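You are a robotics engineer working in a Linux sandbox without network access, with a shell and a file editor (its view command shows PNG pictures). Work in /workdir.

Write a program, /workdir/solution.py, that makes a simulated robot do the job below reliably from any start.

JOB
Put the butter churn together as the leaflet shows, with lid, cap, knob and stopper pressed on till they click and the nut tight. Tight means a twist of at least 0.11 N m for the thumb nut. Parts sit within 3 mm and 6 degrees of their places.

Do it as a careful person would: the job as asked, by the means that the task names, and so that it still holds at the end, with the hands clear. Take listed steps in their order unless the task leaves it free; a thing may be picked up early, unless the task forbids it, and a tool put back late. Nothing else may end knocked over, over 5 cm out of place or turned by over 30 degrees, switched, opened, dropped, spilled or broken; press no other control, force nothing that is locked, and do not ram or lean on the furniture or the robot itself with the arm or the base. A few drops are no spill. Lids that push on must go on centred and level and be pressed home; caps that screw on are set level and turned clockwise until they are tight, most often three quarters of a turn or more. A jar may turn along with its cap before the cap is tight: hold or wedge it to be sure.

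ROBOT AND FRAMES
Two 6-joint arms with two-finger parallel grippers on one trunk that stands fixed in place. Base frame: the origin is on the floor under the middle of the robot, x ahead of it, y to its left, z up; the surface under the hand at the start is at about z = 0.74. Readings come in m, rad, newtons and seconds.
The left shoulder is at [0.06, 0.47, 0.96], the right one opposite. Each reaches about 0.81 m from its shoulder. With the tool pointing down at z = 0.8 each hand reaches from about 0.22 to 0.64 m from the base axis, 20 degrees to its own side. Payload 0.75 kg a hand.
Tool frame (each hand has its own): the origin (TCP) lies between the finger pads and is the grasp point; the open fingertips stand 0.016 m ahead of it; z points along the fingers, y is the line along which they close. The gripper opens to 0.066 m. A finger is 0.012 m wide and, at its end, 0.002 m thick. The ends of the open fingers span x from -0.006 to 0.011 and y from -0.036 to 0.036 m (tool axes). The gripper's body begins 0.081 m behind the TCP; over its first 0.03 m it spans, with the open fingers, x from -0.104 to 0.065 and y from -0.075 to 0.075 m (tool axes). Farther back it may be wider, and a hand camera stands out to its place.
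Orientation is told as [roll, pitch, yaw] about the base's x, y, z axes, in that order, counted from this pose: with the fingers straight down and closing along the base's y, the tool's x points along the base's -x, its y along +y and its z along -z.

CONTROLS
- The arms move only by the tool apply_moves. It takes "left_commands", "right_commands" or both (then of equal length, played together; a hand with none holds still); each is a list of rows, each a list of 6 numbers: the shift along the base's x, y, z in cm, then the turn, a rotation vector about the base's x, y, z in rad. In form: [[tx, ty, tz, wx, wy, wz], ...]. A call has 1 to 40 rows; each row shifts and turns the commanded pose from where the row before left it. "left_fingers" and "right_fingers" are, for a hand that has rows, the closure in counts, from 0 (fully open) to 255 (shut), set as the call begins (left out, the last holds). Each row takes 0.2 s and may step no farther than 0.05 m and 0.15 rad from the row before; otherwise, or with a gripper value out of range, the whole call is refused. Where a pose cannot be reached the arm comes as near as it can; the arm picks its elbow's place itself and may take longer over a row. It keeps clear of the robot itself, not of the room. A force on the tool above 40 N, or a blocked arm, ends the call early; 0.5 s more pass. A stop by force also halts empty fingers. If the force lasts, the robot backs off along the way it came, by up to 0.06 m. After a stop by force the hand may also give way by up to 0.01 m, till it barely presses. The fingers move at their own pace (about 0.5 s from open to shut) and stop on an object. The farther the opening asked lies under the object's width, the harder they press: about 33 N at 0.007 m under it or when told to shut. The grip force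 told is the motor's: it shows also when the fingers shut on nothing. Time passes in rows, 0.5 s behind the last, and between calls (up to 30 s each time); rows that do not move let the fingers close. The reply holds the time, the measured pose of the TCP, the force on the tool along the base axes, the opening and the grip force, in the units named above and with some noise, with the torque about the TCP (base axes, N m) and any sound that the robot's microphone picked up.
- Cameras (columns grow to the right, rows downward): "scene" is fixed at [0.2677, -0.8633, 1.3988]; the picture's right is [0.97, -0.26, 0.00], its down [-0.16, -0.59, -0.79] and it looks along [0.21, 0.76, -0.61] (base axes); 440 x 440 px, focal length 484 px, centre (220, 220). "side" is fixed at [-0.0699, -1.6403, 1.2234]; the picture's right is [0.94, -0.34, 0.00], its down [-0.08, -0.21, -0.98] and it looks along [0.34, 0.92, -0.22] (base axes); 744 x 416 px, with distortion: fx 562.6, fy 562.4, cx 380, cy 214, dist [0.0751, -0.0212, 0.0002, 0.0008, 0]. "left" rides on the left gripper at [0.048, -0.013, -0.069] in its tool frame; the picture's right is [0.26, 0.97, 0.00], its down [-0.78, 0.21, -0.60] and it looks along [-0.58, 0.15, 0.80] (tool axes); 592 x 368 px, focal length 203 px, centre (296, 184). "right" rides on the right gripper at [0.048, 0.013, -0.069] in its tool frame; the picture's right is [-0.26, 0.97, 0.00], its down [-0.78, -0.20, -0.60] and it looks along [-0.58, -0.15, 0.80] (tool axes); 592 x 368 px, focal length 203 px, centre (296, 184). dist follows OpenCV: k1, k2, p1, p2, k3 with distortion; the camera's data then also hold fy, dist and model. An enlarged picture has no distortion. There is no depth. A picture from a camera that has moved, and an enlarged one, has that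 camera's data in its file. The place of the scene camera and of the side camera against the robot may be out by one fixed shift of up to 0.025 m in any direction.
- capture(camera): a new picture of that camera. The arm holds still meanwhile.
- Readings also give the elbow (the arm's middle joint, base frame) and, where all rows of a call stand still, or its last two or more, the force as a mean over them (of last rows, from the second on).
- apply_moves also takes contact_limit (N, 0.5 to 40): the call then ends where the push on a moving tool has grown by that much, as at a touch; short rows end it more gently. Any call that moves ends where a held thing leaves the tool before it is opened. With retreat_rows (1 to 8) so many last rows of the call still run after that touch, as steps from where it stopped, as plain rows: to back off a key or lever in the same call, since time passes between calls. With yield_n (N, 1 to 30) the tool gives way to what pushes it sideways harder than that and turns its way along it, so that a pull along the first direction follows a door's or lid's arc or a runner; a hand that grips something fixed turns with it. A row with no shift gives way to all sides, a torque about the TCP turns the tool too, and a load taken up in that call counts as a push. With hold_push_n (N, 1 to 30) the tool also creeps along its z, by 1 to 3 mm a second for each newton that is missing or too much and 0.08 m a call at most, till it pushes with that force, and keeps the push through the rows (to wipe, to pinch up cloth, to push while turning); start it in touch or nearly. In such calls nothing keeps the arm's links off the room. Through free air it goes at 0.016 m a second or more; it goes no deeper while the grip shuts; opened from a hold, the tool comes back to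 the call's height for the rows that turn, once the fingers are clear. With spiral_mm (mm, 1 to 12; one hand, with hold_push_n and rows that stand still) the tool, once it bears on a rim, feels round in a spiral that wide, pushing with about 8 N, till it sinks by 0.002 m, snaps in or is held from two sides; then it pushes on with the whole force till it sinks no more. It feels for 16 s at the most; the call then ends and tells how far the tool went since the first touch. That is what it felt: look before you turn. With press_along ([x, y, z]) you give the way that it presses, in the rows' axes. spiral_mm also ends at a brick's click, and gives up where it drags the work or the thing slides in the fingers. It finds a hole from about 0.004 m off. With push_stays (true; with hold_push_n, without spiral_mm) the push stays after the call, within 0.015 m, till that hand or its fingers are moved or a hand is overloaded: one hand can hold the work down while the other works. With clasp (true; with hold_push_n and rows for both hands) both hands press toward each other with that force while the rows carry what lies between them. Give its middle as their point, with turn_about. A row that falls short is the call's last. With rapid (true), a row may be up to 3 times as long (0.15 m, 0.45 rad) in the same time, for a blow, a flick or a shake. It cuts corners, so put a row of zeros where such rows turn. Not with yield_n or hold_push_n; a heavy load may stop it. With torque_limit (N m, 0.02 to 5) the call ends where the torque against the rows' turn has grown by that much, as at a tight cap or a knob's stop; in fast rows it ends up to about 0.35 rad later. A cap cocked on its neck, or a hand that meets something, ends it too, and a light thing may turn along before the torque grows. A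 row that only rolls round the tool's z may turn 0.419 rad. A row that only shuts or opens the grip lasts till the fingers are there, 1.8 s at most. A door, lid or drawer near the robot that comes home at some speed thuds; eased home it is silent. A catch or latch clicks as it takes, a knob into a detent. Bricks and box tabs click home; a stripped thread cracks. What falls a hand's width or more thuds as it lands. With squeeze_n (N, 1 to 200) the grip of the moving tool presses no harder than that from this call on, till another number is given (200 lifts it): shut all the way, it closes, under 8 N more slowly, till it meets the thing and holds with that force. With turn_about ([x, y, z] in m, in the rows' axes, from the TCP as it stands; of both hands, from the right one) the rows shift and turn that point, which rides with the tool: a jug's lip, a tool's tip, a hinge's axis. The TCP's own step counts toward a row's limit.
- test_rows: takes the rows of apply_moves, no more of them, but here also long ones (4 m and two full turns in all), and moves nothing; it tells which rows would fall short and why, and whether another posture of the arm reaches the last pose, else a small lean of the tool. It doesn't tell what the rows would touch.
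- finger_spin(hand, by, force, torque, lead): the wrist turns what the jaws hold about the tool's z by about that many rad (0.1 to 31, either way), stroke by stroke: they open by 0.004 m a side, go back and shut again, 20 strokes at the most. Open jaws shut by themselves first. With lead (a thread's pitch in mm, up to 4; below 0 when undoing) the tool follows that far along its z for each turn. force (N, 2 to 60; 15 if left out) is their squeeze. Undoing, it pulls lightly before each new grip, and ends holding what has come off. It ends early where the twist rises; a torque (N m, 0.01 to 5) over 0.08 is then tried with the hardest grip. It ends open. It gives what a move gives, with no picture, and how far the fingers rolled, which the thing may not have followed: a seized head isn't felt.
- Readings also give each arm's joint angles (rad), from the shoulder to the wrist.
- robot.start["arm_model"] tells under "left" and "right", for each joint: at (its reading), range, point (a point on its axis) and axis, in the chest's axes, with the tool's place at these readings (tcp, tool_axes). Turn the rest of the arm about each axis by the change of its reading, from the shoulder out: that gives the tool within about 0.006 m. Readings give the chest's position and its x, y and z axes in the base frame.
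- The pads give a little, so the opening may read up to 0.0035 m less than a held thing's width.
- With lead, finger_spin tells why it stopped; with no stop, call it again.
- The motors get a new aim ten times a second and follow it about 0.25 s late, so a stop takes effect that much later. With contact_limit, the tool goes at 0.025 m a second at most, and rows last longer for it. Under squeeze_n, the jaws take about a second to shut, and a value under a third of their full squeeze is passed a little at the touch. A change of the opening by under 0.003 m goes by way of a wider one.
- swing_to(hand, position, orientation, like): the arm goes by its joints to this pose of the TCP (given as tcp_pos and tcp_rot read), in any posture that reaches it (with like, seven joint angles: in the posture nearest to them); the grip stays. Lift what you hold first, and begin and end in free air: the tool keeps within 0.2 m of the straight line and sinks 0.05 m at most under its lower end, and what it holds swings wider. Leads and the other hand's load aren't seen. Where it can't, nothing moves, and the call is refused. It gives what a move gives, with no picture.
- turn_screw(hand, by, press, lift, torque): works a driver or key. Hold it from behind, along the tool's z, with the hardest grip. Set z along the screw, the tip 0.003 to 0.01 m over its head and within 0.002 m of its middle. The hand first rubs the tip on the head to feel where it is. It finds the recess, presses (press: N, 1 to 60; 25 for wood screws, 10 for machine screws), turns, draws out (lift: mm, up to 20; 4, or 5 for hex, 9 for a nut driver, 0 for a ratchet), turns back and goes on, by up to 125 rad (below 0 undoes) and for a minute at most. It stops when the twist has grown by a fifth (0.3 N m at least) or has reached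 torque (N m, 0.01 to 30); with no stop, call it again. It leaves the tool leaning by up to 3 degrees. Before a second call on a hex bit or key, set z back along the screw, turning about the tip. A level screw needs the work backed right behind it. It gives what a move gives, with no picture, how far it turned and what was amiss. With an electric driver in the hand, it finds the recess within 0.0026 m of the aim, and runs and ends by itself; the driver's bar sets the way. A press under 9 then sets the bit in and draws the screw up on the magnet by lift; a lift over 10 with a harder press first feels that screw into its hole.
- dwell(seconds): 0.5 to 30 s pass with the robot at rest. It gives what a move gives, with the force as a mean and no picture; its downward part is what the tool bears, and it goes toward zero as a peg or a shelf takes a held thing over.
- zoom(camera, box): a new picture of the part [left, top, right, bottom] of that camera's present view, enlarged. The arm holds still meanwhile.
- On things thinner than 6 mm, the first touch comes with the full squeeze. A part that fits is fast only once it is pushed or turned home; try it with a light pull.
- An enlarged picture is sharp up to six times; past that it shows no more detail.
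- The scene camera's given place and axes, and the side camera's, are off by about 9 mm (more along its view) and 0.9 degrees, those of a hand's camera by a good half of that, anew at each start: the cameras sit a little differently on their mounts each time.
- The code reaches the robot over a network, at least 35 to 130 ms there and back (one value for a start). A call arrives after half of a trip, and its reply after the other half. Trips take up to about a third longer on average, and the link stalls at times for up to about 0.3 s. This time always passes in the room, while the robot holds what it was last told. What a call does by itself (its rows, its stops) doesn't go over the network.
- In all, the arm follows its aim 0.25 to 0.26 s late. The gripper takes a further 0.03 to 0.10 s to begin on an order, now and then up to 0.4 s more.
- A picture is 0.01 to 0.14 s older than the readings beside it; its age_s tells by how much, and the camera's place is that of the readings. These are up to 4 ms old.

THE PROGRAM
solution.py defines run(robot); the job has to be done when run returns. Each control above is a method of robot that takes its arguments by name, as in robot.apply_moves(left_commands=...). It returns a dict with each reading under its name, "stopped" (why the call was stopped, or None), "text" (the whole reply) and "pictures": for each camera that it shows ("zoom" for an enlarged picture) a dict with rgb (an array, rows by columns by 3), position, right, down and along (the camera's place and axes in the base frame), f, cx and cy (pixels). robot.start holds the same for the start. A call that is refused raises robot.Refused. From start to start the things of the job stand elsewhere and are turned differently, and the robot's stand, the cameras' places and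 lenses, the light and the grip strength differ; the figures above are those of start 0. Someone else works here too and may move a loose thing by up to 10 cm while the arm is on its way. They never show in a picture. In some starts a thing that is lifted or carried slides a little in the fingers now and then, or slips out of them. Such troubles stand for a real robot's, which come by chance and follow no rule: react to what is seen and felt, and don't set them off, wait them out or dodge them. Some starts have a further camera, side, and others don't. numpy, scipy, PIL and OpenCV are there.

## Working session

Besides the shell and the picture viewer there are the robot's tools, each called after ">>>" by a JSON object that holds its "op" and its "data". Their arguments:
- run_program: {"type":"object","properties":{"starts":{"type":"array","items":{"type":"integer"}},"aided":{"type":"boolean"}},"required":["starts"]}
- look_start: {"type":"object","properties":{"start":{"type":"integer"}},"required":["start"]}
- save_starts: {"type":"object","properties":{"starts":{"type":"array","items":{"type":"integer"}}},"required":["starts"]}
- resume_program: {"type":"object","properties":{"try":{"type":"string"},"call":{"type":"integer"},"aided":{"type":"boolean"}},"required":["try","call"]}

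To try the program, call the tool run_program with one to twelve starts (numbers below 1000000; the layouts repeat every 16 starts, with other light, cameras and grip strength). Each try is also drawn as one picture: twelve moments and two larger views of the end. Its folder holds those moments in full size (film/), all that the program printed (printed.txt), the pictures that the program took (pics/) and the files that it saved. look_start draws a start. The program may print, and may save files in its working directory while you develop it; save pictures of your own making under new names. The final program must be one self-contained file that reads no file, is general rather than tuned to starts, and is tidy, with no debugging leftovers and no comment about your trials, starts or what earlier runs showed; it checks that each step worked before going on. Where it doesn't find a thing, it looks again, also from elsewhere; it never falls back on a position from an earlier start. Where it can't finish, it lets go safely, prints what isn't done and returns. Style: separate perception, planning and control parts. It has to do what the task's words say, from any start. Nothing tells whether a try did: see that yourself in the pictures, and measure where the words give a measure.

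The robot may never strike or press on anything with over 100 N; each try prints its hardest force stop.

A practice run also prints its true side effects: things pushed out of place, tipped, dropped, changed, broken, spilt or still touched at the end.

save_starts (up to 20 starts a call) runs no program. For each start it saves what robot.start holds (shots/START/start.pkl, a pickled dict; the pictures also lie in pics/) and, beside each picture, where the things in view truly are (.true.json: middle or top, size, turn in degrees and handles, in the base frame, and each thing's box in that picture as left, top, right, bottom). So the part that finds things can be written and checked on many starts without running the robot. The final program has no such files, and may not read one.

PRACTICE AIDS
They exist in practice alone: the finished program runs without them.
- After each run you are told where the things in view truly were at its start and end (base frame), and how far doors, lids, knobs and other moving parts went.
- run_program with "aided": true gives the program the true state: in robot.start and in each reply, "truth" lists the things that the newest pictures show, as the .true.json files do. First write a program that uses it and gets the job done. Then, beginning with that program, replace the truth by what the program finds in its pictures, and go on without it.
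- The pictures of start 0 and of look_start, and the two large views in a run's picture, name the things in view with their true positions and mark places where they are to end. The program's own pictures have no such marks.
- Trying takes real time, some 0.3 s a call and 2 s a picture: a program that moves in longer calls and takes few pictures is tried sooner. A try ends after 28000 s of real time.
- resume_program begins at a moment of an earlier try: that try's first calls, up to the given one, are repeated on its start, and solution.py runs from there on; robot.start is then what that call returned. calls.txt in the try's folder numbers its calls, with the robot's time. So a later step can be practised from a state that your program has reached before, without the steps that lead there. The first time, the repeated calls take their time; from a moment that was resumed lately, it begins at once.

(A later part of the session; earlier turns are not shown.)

```bash
cd /workdir; cp final_052.py solution.py; grep -h "RESULT" runs/057_*/log.txt | cut -c1-200; grep "seen" runs/057_*/log.txt | cut -c5-230; for s in 138 145 148; do echo == $s; grep -v "truth\|  lean" runs/057_start$s/log.txt | grep -B14 -m1 -A1 "SETBACK \(stopped\|the left hand does\|the lid cannot\)" | cut -c1-170; done
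```

```text
[106 167s] RESULT [0.564, -0.211, 0.771] 178.0 tilt 90 ok 67s
[173 287s] RESULT [0.562, 0.092, 0.789] -172.0 tilt 50 ok 70s
[232 390s] RESULT [0.497, 0.096, 0.775] 66.0 tilt 90 ok 64s
[149 228s] RESULT [0.554, 0.369, 0.779] -166.0 tilt 90 ok 72s
[173 268s] RESULT no place
[213 318s] RESULT no place
[263 470s] RESULT [0.636, -0.03, 0.782] 52.0 tilt 58 FAILED stopped in row 8 (right hand): the force on the tool passed its limit at 40 N (the readings are from after the stop); the commanded pose is 
[138 243s] RESULT [0.672, 0.339, 0.775] 31.0 tilt 110 ok 140s
[156 278s] RESULT no place
[189 322s] RESULT no place
[222 337s] RESULT [0.458, 0.025, 0.767] 29.0 tilt 110 FAILED the left hand does not come to its place 231s
[153 247s] RESULT [0.543, 0.392, 0.779] -105.0 tilt 90 ok 150s
[173 284s] RESULT no place
[217 341s] RESULT no place
[134 201s] RESULT [0.604, -0.202, 0.771] -1.0 tilt 90 ok 77s
[205 331s] RESULT [0.592, -0.04, 0.771] 19.0 tilt 90 ok 87s
[273 439s] RESULT [0.498, 0.145, 0.775] -141.0 tilt 90 ok 65s
[145 218s] RESULT [0.59, 0.183, 0.789] -179.0 tilt 51 ok 69s
[161 250s] RESULT no place
[199 301s] RESULT no place
/057_start130/log.txt:[253 424s] seen [264.21   7.7  869.71] [-1.47  0.66 25.41] drift [ 0.45  0.02 -0.02] 0.86 110 [264.7   7.8 739.7] tilt 0.0 yaw -0.0 v91
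/057_start137/log.txt:[260 391s] seen [275.05   4.32 870.89] [-0.47 -0.83 25.34] drift [ 0.17 -0.31 -0.07] 0.85 264 [275.3   4.1 740.8] tilt 0.0 yaw 0.0 v97
/057_start141/log.txt:[231 386s] seen [271.07   4.43 869.79] [-0.93  0.37 25.82] drift [ 1.22  0.94 -0.02] 0.82 115 [272.3   5.5 739.8] tilt 0.0 yaw 0.0 v88
/057_start147/log.txt:[267 415s] seen [272.71   1.57 865.59] [ 0.08 -0.08 26.71] drift [ 0.36 -0.56 -0.1 ] 0.7 265 [273.1   1.2 735.5] tilt 0.1 yaw 0.0 v104
/057_start148/log.txt:[294 472s] seen [278.71 -12.81 865.23] [-0.88 -0.66 24.95] drift [ 0.73 -1.09 -0.1 ] 0.73 201 [279.  -13.9 735.1] tilt 0.2 yaw 0.0 v125
/057_start148/log.txt:[308 491s] seen [280.59 -16.58 863.7 ] [-4.22  1.46 31.32] drift [-0.1   0.85  0.01] 0.68 156 [280.2 -16.1 733.7] tilt 0.2 yaw -150.0 v132
/057_start150/log.txt:[242 365s] seen [274.99  -4.35 868.72] [-0.68 -0.12 26.26] drift [ 0.12  0.15 -0.02] 0.82 150 [275.4  -3.8 738.7] tilt 0.2 yaw -0.0 v87
== 138
[123 216s]   lower 4.0 [-0.26  1.31 14.39] [-1.3 -1.1  5.3]
[124 218s]   lower 4.0 [-0.56  1.   11.1 ] [-2.3  0.9  5.3]
[125 220s]   lower 4.0 [-0.06  1.33  7.56] [-3.1 -0.9  5.4]
[126 222s]   lower 4.0 [-0.26  1.33  3.98] [-4.  -0.4  6.6]
[127 224s]   lower 4.0 [-0.27  1.49  0.63] [-2.6 -0.7  8. ]
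[128 225s]   lower 2.6 [-0.47  1.27  0.12] [-6.2 -2.   7.2]
[130 228s]   opened [ 2.  -1.2 -3.5] [ 252.7 -275.5  803.4] 0.0198
[139 238s] sight paddle 0.47 0.99 n308 [ 232.  -264.9  796.3] tilt 121.4 yaw 57.8 v43
[142 249s] sight paddle 0.64 0.98 n203 [ 232.1 -268.1  801.5] tilt 121.8 yaw 58.0 v44
[144 254s] sight paddle 0.39 0.91 n286 [ 230.2 -268.8  802.1] tilt 122.2 yaw 58.1 v45
[144 254s]   miss [-10.19   1.97 -12.46] 0.6
[146 257s] sight paddle 0.40 0.89 n287 [ 230.3 -268.4  801.9] tilt 122.2 yaw 58.0 v46
[146 257s]   miss [-10.34   1.89 -12.17] 0.8
[147 259s]   > apply_moves stopped in row 7 (right hand): the force on the tool passed its limit at 40 N (the readings are from after the stop); the commanded pose is now
[147 259s] SETBACK stopped in row 7 (right hand): the force on the tool passed its limit at 40 N (the readings are from after the stop); the commanded pose is now the mea
[159 274s] sight paddle 0.49 0.99 n299 [ 231.3 -266.9  798.9] tilt 121.0 yaw 58.4 v52
== 145
[76 130s] sight paddle 0.67 0.99 n308 [520.2 -15.8 792. ] tilt 111.4 yaw 27.3 v18
[79 133s] sight paddle 0.62 0.99 n270 [516.3 -18.  792.2] tilt 111.6 yaw 26.9 v19
[81 138s] sight paddle 0.59 0.93 n270 [511.7 -21.9 792.3] tilt 111.1 yaw 27.0 v20
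[81 138s]   miss [-4.03  5.78 -7.99] 0.7
[83 140s] sight paddle 0.59 0.90 n268 [511.7 -21.6 792.5] tilt 111.2 yaw 26.9 v21
[83 140s]   miss [-4.34 -2.24 -7.79] 0.8
[85 143s] sight paddle 0.58 0.90 n269 [511.7 -21.7 792.4] tilt 111.1 yaw 27.0 v22
[85 143s]   miss [-3.72 -2.72 -7.72] 0.8
[87 146s] sight paddle 0.59 0.88 n268 [512.  -21.7 792.6] tilt 111.1 yaw 27.0 v23
[87 146s]   miss [-3.57 -2.46 -7.7 ] 1.0
[89 148s] sight paddle 0.59 0.93 n269 [511.8 -21.5 792.3] tilt 111.0 yaw 27.0 v24
[89 148s]   miss [-3.25 -0.38 -7.76] 0.5
[91 150s] sight paddle 0.60 0.92 n269 [512.  -21.7 792.2] tilt 111.0 yaw 27.1 v25
[91 150s]   miss [-3.45 -0.44 -7.65] 0.6
[91 150s] SETBACK the left hand does not come to its place 
[99 161s] sight paddle 0.67 0.96 n306 [520.  -14.8 792.2] tilt 111.6 yaw 27.5 v27
== 148
[320 513s]   miss [-2.69 -1.2  -2.89] 0.2
[321 516s]   miss [-1.   -0.74 -0.7 ] 0.5
[324 516s]   load 0.52 0.61 [-2.  43.6 41.4] tilt 170.0 yaw -83.7 0.0112 v137
[324 516s]   miss [-0.03 -0.84 -4.5 ] 11.6
[325 521s]   miss [-1.52 -0.98 -6.52] 0.7
[326 523s]   miss [ 0.05 -0.41 -5.06] 0.4
[327 525s]   miss [-1.73 -0.45 -4.38] 0.6
[328 528s]   miss [-1.   -0.45 -3.36] 0.5
[329 530s]   miss [-0.18 -0.34 -2.55] 0.3
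[330 530s]   load 0.52 0.82 [-7.8 43.8 32.1] tilt 164.8 yaw -78.7 0.0126 v138
[330 530s]   miss [ 0.68 -0.63 -8.02] 7.9
[331 533s]   miss [ 0.64  0.79 -3.75] 0.5
[332 535s]   miss [ 1.33 -0.18 -2.41] 0.2
[335 535s]   load 0.23 0.83 [-16.5  40.5  31.4] tilt 160.1 yaw -75.8 0.0112 v141
[335 535s] SETBACK the lid cannot be made out in the hand 
[338 544s] aside [0.1  0.05 0.  ] 1.8652522410955277
```

```bash
cd /workdir; ls runs/057_start138/film runs/057_start145/film | tr '\n' ' '; f1=$(ls runs/057_start138/film/* | sed -n 8p); f2=$(ls runs/057_start145/film/* | sed -n 7p); python3 tools.py tmp/o.png 3 1.2 $f1 runs/057_start138/v046.jpg runs/057_start138/v044.jpg $f2 runs/057_start145/v022.jpg runs/057_start145/v019.jpg; grep -v "truth [^p]\|  lean" runs/057_start138/log.txt | sed -n '/FELL/,/opened/p' | cut -c1-170 | head -30
```

```text
runs/057_start138/film: 00_0s.png 01_29s.png 02_49s.png 03_78s.png 04_107s.png 05_138s.png 06_162s.png 07_211s.png 08_274s.png 09_345s.png 10_404s.png 11_484s.png  runs/057_start145/film: 00_0s.png 01_22s.png 02_46s.png 03_71s.png 04_92s.png 05_118s.png 06_141s.png 07_175s.png 08_212s.png 09_251s.png 10_311s.png 11_351s.png [85 138s] FELL [0.636, -0.03, 0.782] 52.0 tilt 58
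[87 145s] scout paddle 0.44 0.99 m0.43 n314 [623.5  -5.  823.7] tilt 122.0 yaw -14.5 err[ 28 -23   3] T58 cpu 15
[94 154s] closer paddle 0.44 0.99 m0.44 n308 [622.5  -5.9 824. ] tilt 122.1 yaw -14.2 err[ 26 -24   3] T58 v25
[102 159s] sight paddle 0.45 0.98 n308 [622.6  -6.1 798.9] tilt 122.1 yaw -14.2 v31
[105 168s] sight paddle 0.57 0.97 n60 [623.  -15.1 804.1] tilt 122.1 yaw -14.8 v32
[107 171s] sight paddle 0.56 0.88 n138 [624.3 -13.7 803.4] tilt 122.2 yaw -13.6 v33
[107 171s]   miss [-1.49 -1.51 -4.66] 1.0
[109 174s] sight paddle 0.54 0.86 n141 [624.3 -13.5 803.4] tilt 122.0 yaw -13.4 v34
[109 174s]   miss [-0.29 -1.92 -1.72] 0.9
[111 176s] sight paddle 0.54 0.87 n140 [624.  -13.8 803.5] tilt 121.8 yaw -13.9 v35
[111 176s]   miss [-0.04 -0.18  0.82] 0.4
[113 179s]   gripped 0.0088 31.7 [-9.   0.2  8.2] tilt 85.4 yaw -88.4 [ 0.56  1.12  0.85  0.97  0.47 -2.05]
[115 181s]   load 0.54 0.86 [-9.  -0.1  8. ] tilt 85.3 yaw -88.7 0.0088 v36
[119 209s]   load 0.55 0.94 [-9.2 -0.1  7.4] tilt 83.4 yaw -88.5 0.0089 v37
[121 213s]   lower 4.0 [ 0.83  0.99 20.86] [ 0.3 -1.2  4.8]
[122 215s]   lower 4.0 [ 1.24  1.53 17.82] [2.3 0.7 4.9]
[123 216s]   lower 4.0 [-0.26  1.31 14.39] [-1.3 -1.1  5.3]
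[124 218s]   lower 4.0 [-0.56  1.   11.1 ] [-2.3  0.9  5.3]
[125 220s]   lower 4.0 [-0.06  1.33  7.56] [-3.1 -0.9  5.4]
[126 222s]   lower 4.0 [-0.26  1.33  3.98] [-4.  -0.4  6.6]
[127 224s]   lower 4.0 [-0.27  1.49  0.63] [-2.6 -0.7  8. ]
[128 225s]   lower 2.6 [-0.47  1.27  0.12] [-6.2 -2.   7.2]
[130 228s]   opened [ 2.  -1.2 -3.5] [ 252.7 -275.5  803.4] 0.0198
```

View /workdir/tmp/o.png

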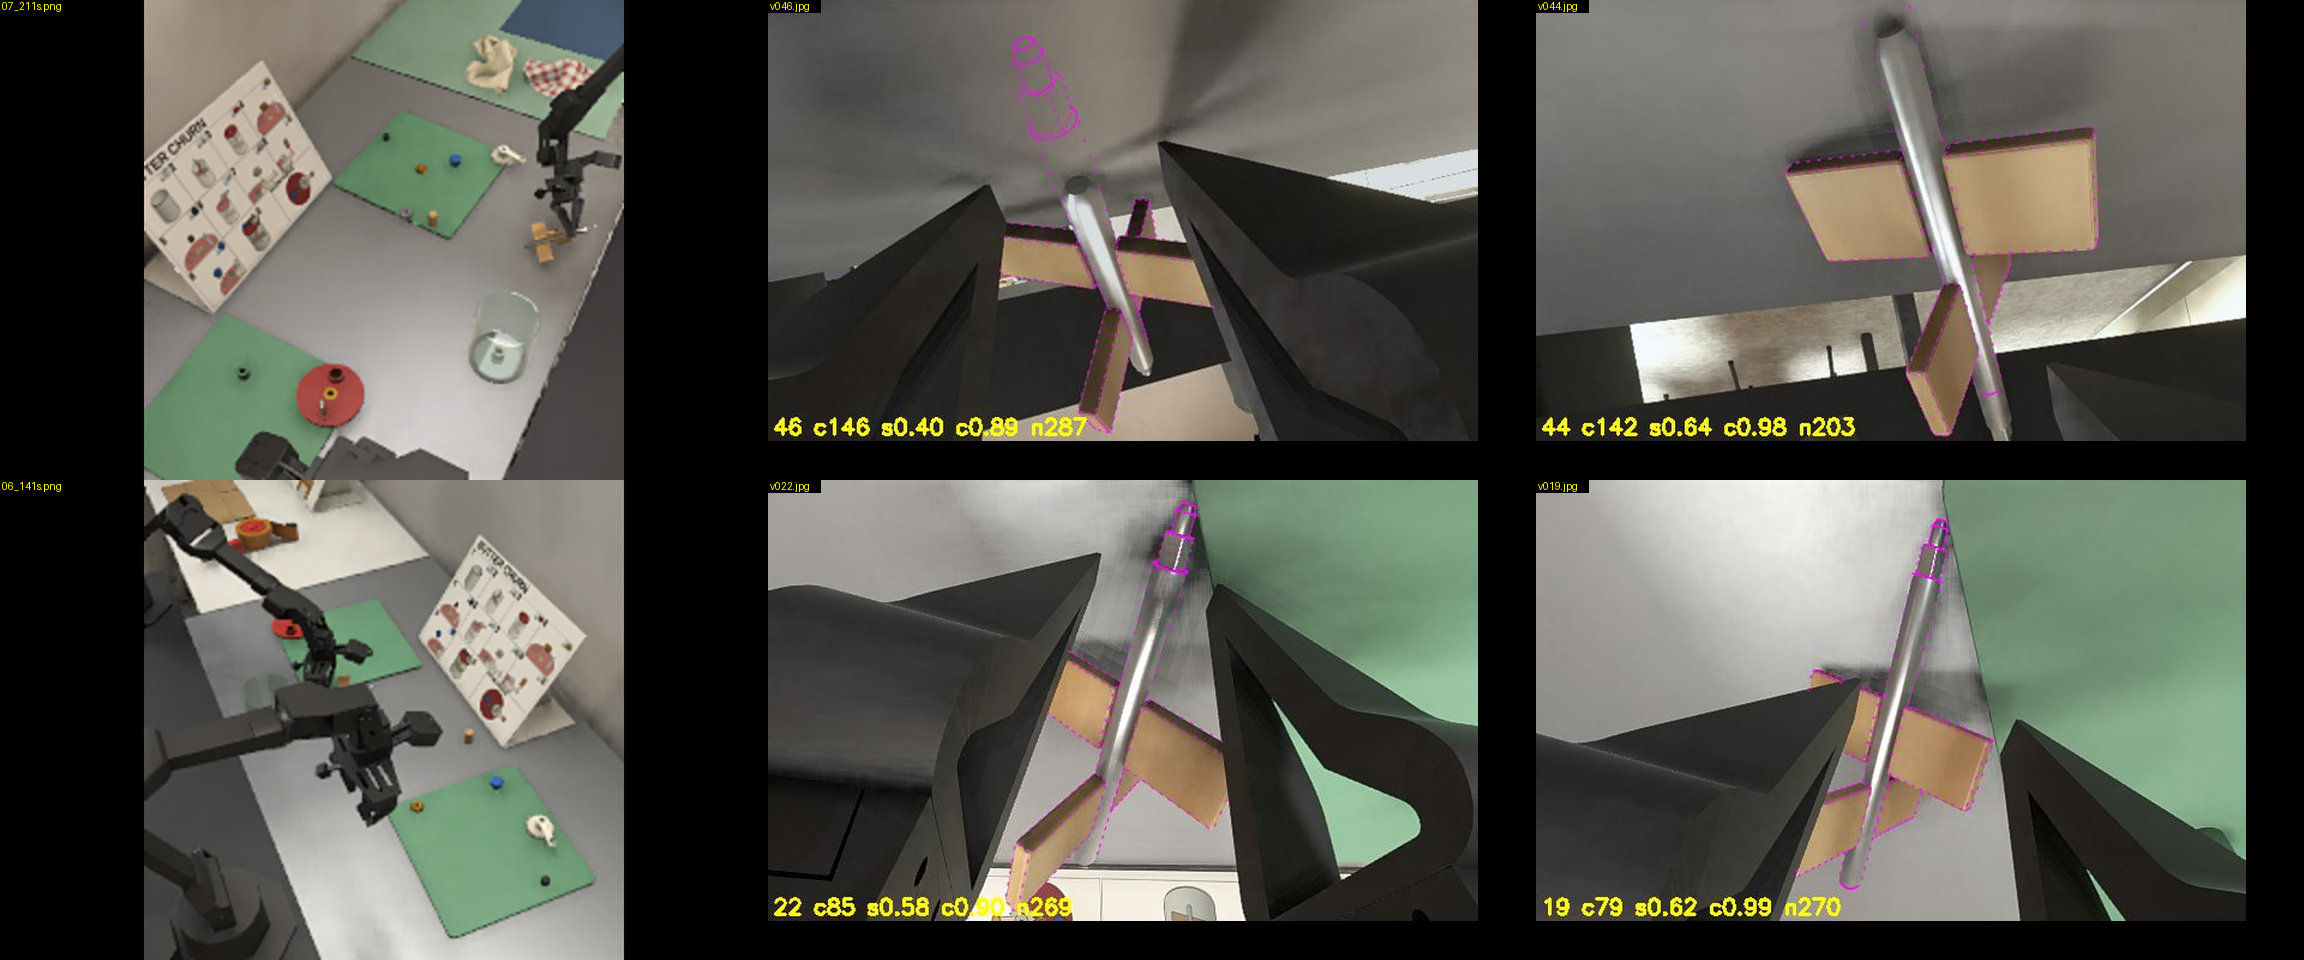

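```bash
cd /workdir; grep -v "truth \(gear\|wheel\|cap\|nut\|knob\|stopper\|leaf\)\|  lean" runs/057_start148/log.txt | sed -n '/===== lid/,/SETBACK the lid/p' | sed -n '11,68p' | cut -c1-175 | sed 's/ \[0\.[0-9]*, 0\.[0-9]*\]$//'; python3 tools.py tmp/o.png 3 1 runs/057_start148/v12[345].jpg runs/057_start148/v13[012].jpg
```

```text
[290 468s]   load 0.61 0.78 [ 2.8 37.5 53.5] tilt 178.8 yaw -88.5 0.0089 v122
[291 468s] sight jar 0.67 0.67 n449 [276.3 -12.3 735.9] tilt 0.7 yaw 14.9 v123
[292 468s]   INSPECT paddle 0.60 0.99 n318 [ 0.2  0.3 -1. ] tilt 0.5 yaw 60.1 v124
[292 468s]    truth paddle [0.278, -0.007, 0.822] -104.0 tilt 0
[294 472s] seen [278.71 -12.81 865.23] [-0.88 -0.66 24.95] drift [ 0.73 -1.09 -0.1 ] 0.73 201 [279.  -13.9 735.1] tilt 0.2 yaw 0.0 v125
[295 474s]   miss [ 0.15  0.26 -3.97] 0.7
[296 477s]   miss [ 0.62 -0.69  0.8 ] 0.7
[297 477s]   load 0.60 0.83 [ 2.8 37.5 53.5] tilt 178.7 yaw -88.4 0.0089 v126
[297 477s]   HOVER [-0.26  1.6   6.26]
[297 477s]    truth lid [0.277, -0.007, 0.929] -179.0 tilt 0
[297 477s]    truth jar [0.278, -0.007, 0.805] -166.0 tilt 0
[297 477s]    truth paddle [0.284, -0.006, 0.822] -108.0 tilt 5
[298 479s]   lower 8.0 [ 1.03 -1.51 12.11] [ 0.3 -5.4  5.7]
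[299 481s]   lower 8.0 [ 1.15 -2.14 11.78] [  7.1 -20.5   3.3]
[300 481s]   load 0.58 0.82 [ 2.8 38.3 52.6] tilt 179.3 yaw -88.3 0.0089 v127
[300 481s]   REL lid 0.012 [ 1.99 -1.28  0.44] [281.3 -16.9 890.6] tilt 1.6 yaw 179.9
[300 481s]    truth lid [0.279, -0.009, 0.923] -179.0 tilt 2
[300 481s]    truth jar [0.278, -0.007, 0.805] -166.0 tilt 0
[300 481s]    truth paddle [0.285, -0.007, 0.822] -109.0 tilt 5
[302 483s]   load 0.58 0.85 [ 2.7 37.9 53. ] tilt 179.3 yaw -88.2 0.0089 v128
[302 483s] aside [-0.1  -0.05  0.  ] 1.0821898413780136
[304 487s]   load 0.58 0.84 [ 2.8 37.7 52.8] tilt 179.1 yaw -88.1 0.0089 v129
[305 487s] sight jar 0.50 0.50 n227 [280.4 -16.9 733.7] tilt 0.2 yaw 14.9 v130
[306 487s]   INSPECT paddle 0.31 0.93 n206 [ 1.9 -2.9  5.5] tilt 3.0 yaw 57.3 v131
[306 487s]    truth paddle [0.284, -0.007, 0.822] -109.0 tilt 5
[308 491s] seen [280.59 -16.58 863.7 ] [-4.22  1.46 31.32] drift [-0.1   0.85  0.01] 0.68 156 [280.2 -16.1 733.7] tilt 0.2 yaw -150.0 v132
[309 493s]   miss [-1.   -1.56 -5.9 ] 0.5
[310 496s]   miss [-1.5  -0.98  0.34] 0.2
[311 498s]   miss [ 0.19 -0.24  0.03] 0.1
[312 498s]   load 0.59 0.82 [ 2.7 37.8 53.2] tilt 179.1 yaw -88.2 0.0089 v133
[312 498s]   HOVER [0.08 0.82 6.21]
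[312 498s]    truth lid [0.275, -0.005, 0.934] -179.0 tilt 0
[312 498s]    truth jar [0.278, -0.007, 0.805] -166.0 tilt 0
[312 498s]    truth paddle [0.284, -0.007, 0.822] -109.0 tilt 5
[313 500s]   lower 8.0 [-0.25 -0.62 10.36] [0.  1.2 1.7]
[314 503s]   lower 8.0 [-0.03 -2.36  4.91] [  6.9 -20.5  -0.8]
[315 505s]   lower 6.9 [-0.32 -1.91  1.31] [  5.6 -18.7  -0.5]
[316 506s]   lower 3.3 [-0.11 -1.75  1.09] [  4.9 -15.5  -1. ]
[317 506s]   load 0.59 0.85 [ 2.7 37.7 53.3] tilt 179.1 yaw -88.2 0.0089 v134
[317 506s]   REL lid 0.012 [ -0.23  -0.95 -10.92] [276.  -14.4 884.1] tilt 0.1 yaw -179.9
[317 506s]    truth lid [0.275, -0.007, 0.917] -179.0 tilt 0
[317 506s]    truth jar [0.278, -0.007, 0.805] -166.0 tilt 0
[317 506s]    truth paddle [0.284, -0.007, 0.822] -109.0 tilt 5
[317 506s]   miss [  0.52  -4.27 -15.42] 0.2
[318 509s]   miss [-2.12 -1.03 -9.57] 1.0
[319 511s]   miss [-1.13 -1.26 -3.4 ] 0.4
[320 513s]   miss [-2.69 -1.2  -2.89] 0.2
[321 516s]   miss [-1.   -0.74 -0.7 ] 0.5
[324 516s]   load 0.52 0.61 [-2.  43.6 41.4] tilt 170.0 yaw -83.7 0.0112 v137
[324 516s]   miss [-0.03 -0.84 -4.5 ] 11.6
[325 521s]   miss [-1.52 -0.98 -6.52] 0.7
[326 523s]   miss [ 0.05 -0.41 -5.06] 0.4
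[327 525s]   miss [-1.73 -0.45 -4.38] 0.6
[328 528s]   miss [-1.   -0.45 -3.36] 0.5
[329 530s]   miss [-0.18 -0.34 -2.55] 0.3
[330 530s]   load 0.52 0.82 [-7.8 43.8 32.1] tilt 164.8 yaw -78.7 0.0126 v138
[330 530s]   miss [ 0.68 -0.63 -8.02] 7.9
[331 533s]   miss [ 0.64  0.79 -3.75] 0.5
```

View /workdir/tmp/o.png

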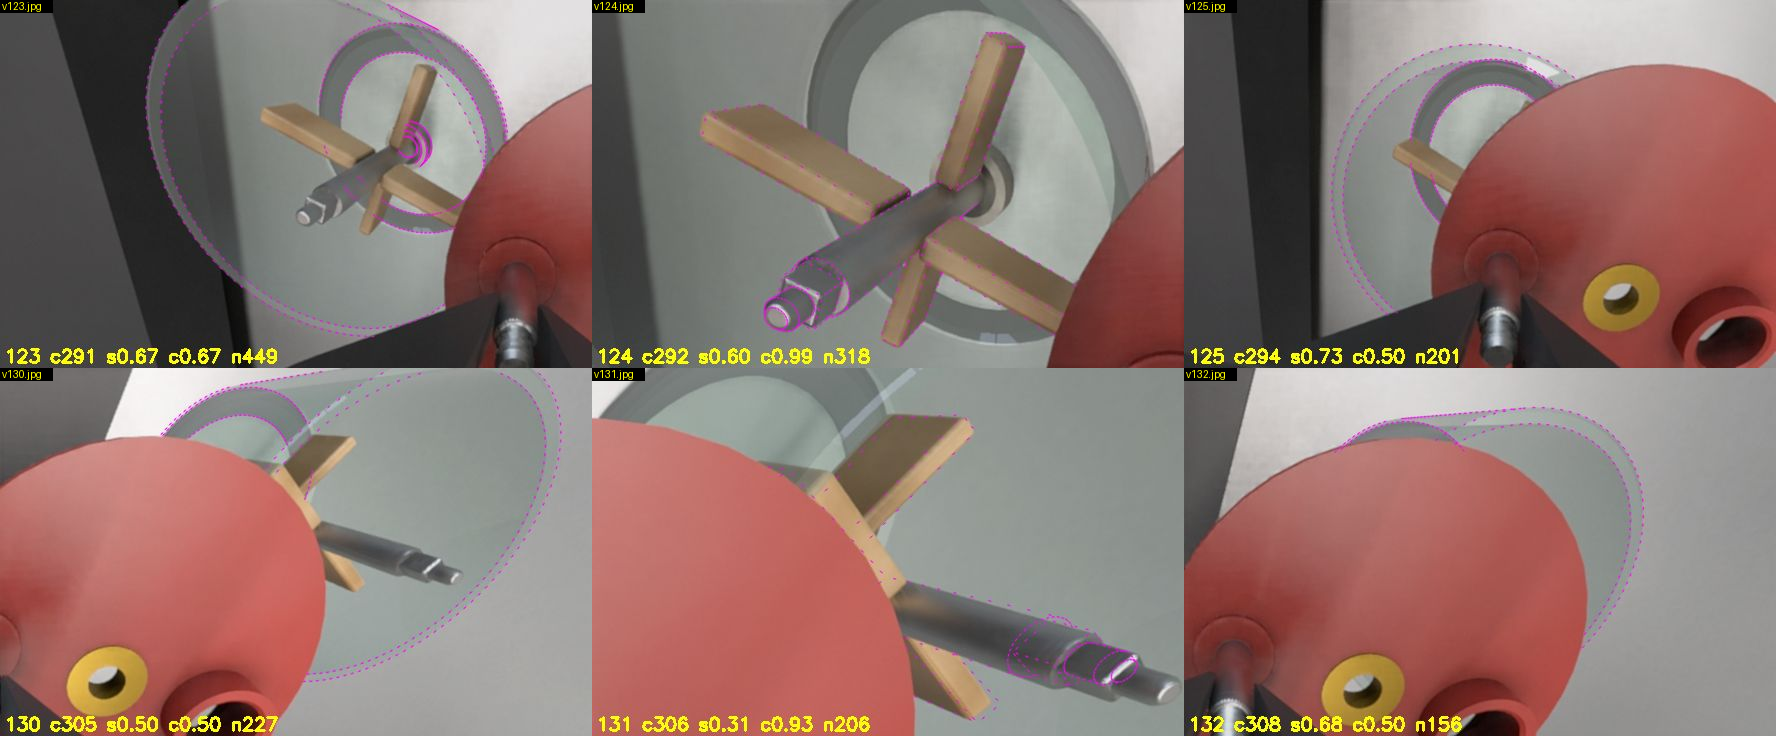

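```bash
cd /workdir && ls && cmp solution.py final_052.py && echo same && wc -l src/*.py
```

```text
an5.py
build.sh
build_final.sh
calib.py
calib_shapes.py
devbuild.sh
dv.py
exp1.py
exp2.py
exp3.py
exp4.py
exp5.py
exp6.py
exp7.py
exp8.py
final_052.py
job1.py
job2.py
job3.py
job4.py
job5.py
job6.py
job7.py
ld.py
meas.py
pics
runs
shots
solution.py
src
src_036
src_037
src_040
src_045
src_047
src_048
src_049
src_050
src_051
src_052
src_056
src_old
start0
tmp
tools.py
same
   197 src/a_geometry.py
   165 src/b2_parts.py
   189 src/b_shapes.py
    77 src/base0.py
   172 src/c2_search.py
   240 src/c3_eye.py
   162 src/c_fit.py
   228 src/d_plan.py
    73 src/dev.py
   201 src/e_control.py
   497 src/f_hand.py
   684 src/g_job.py
  2885 total
```

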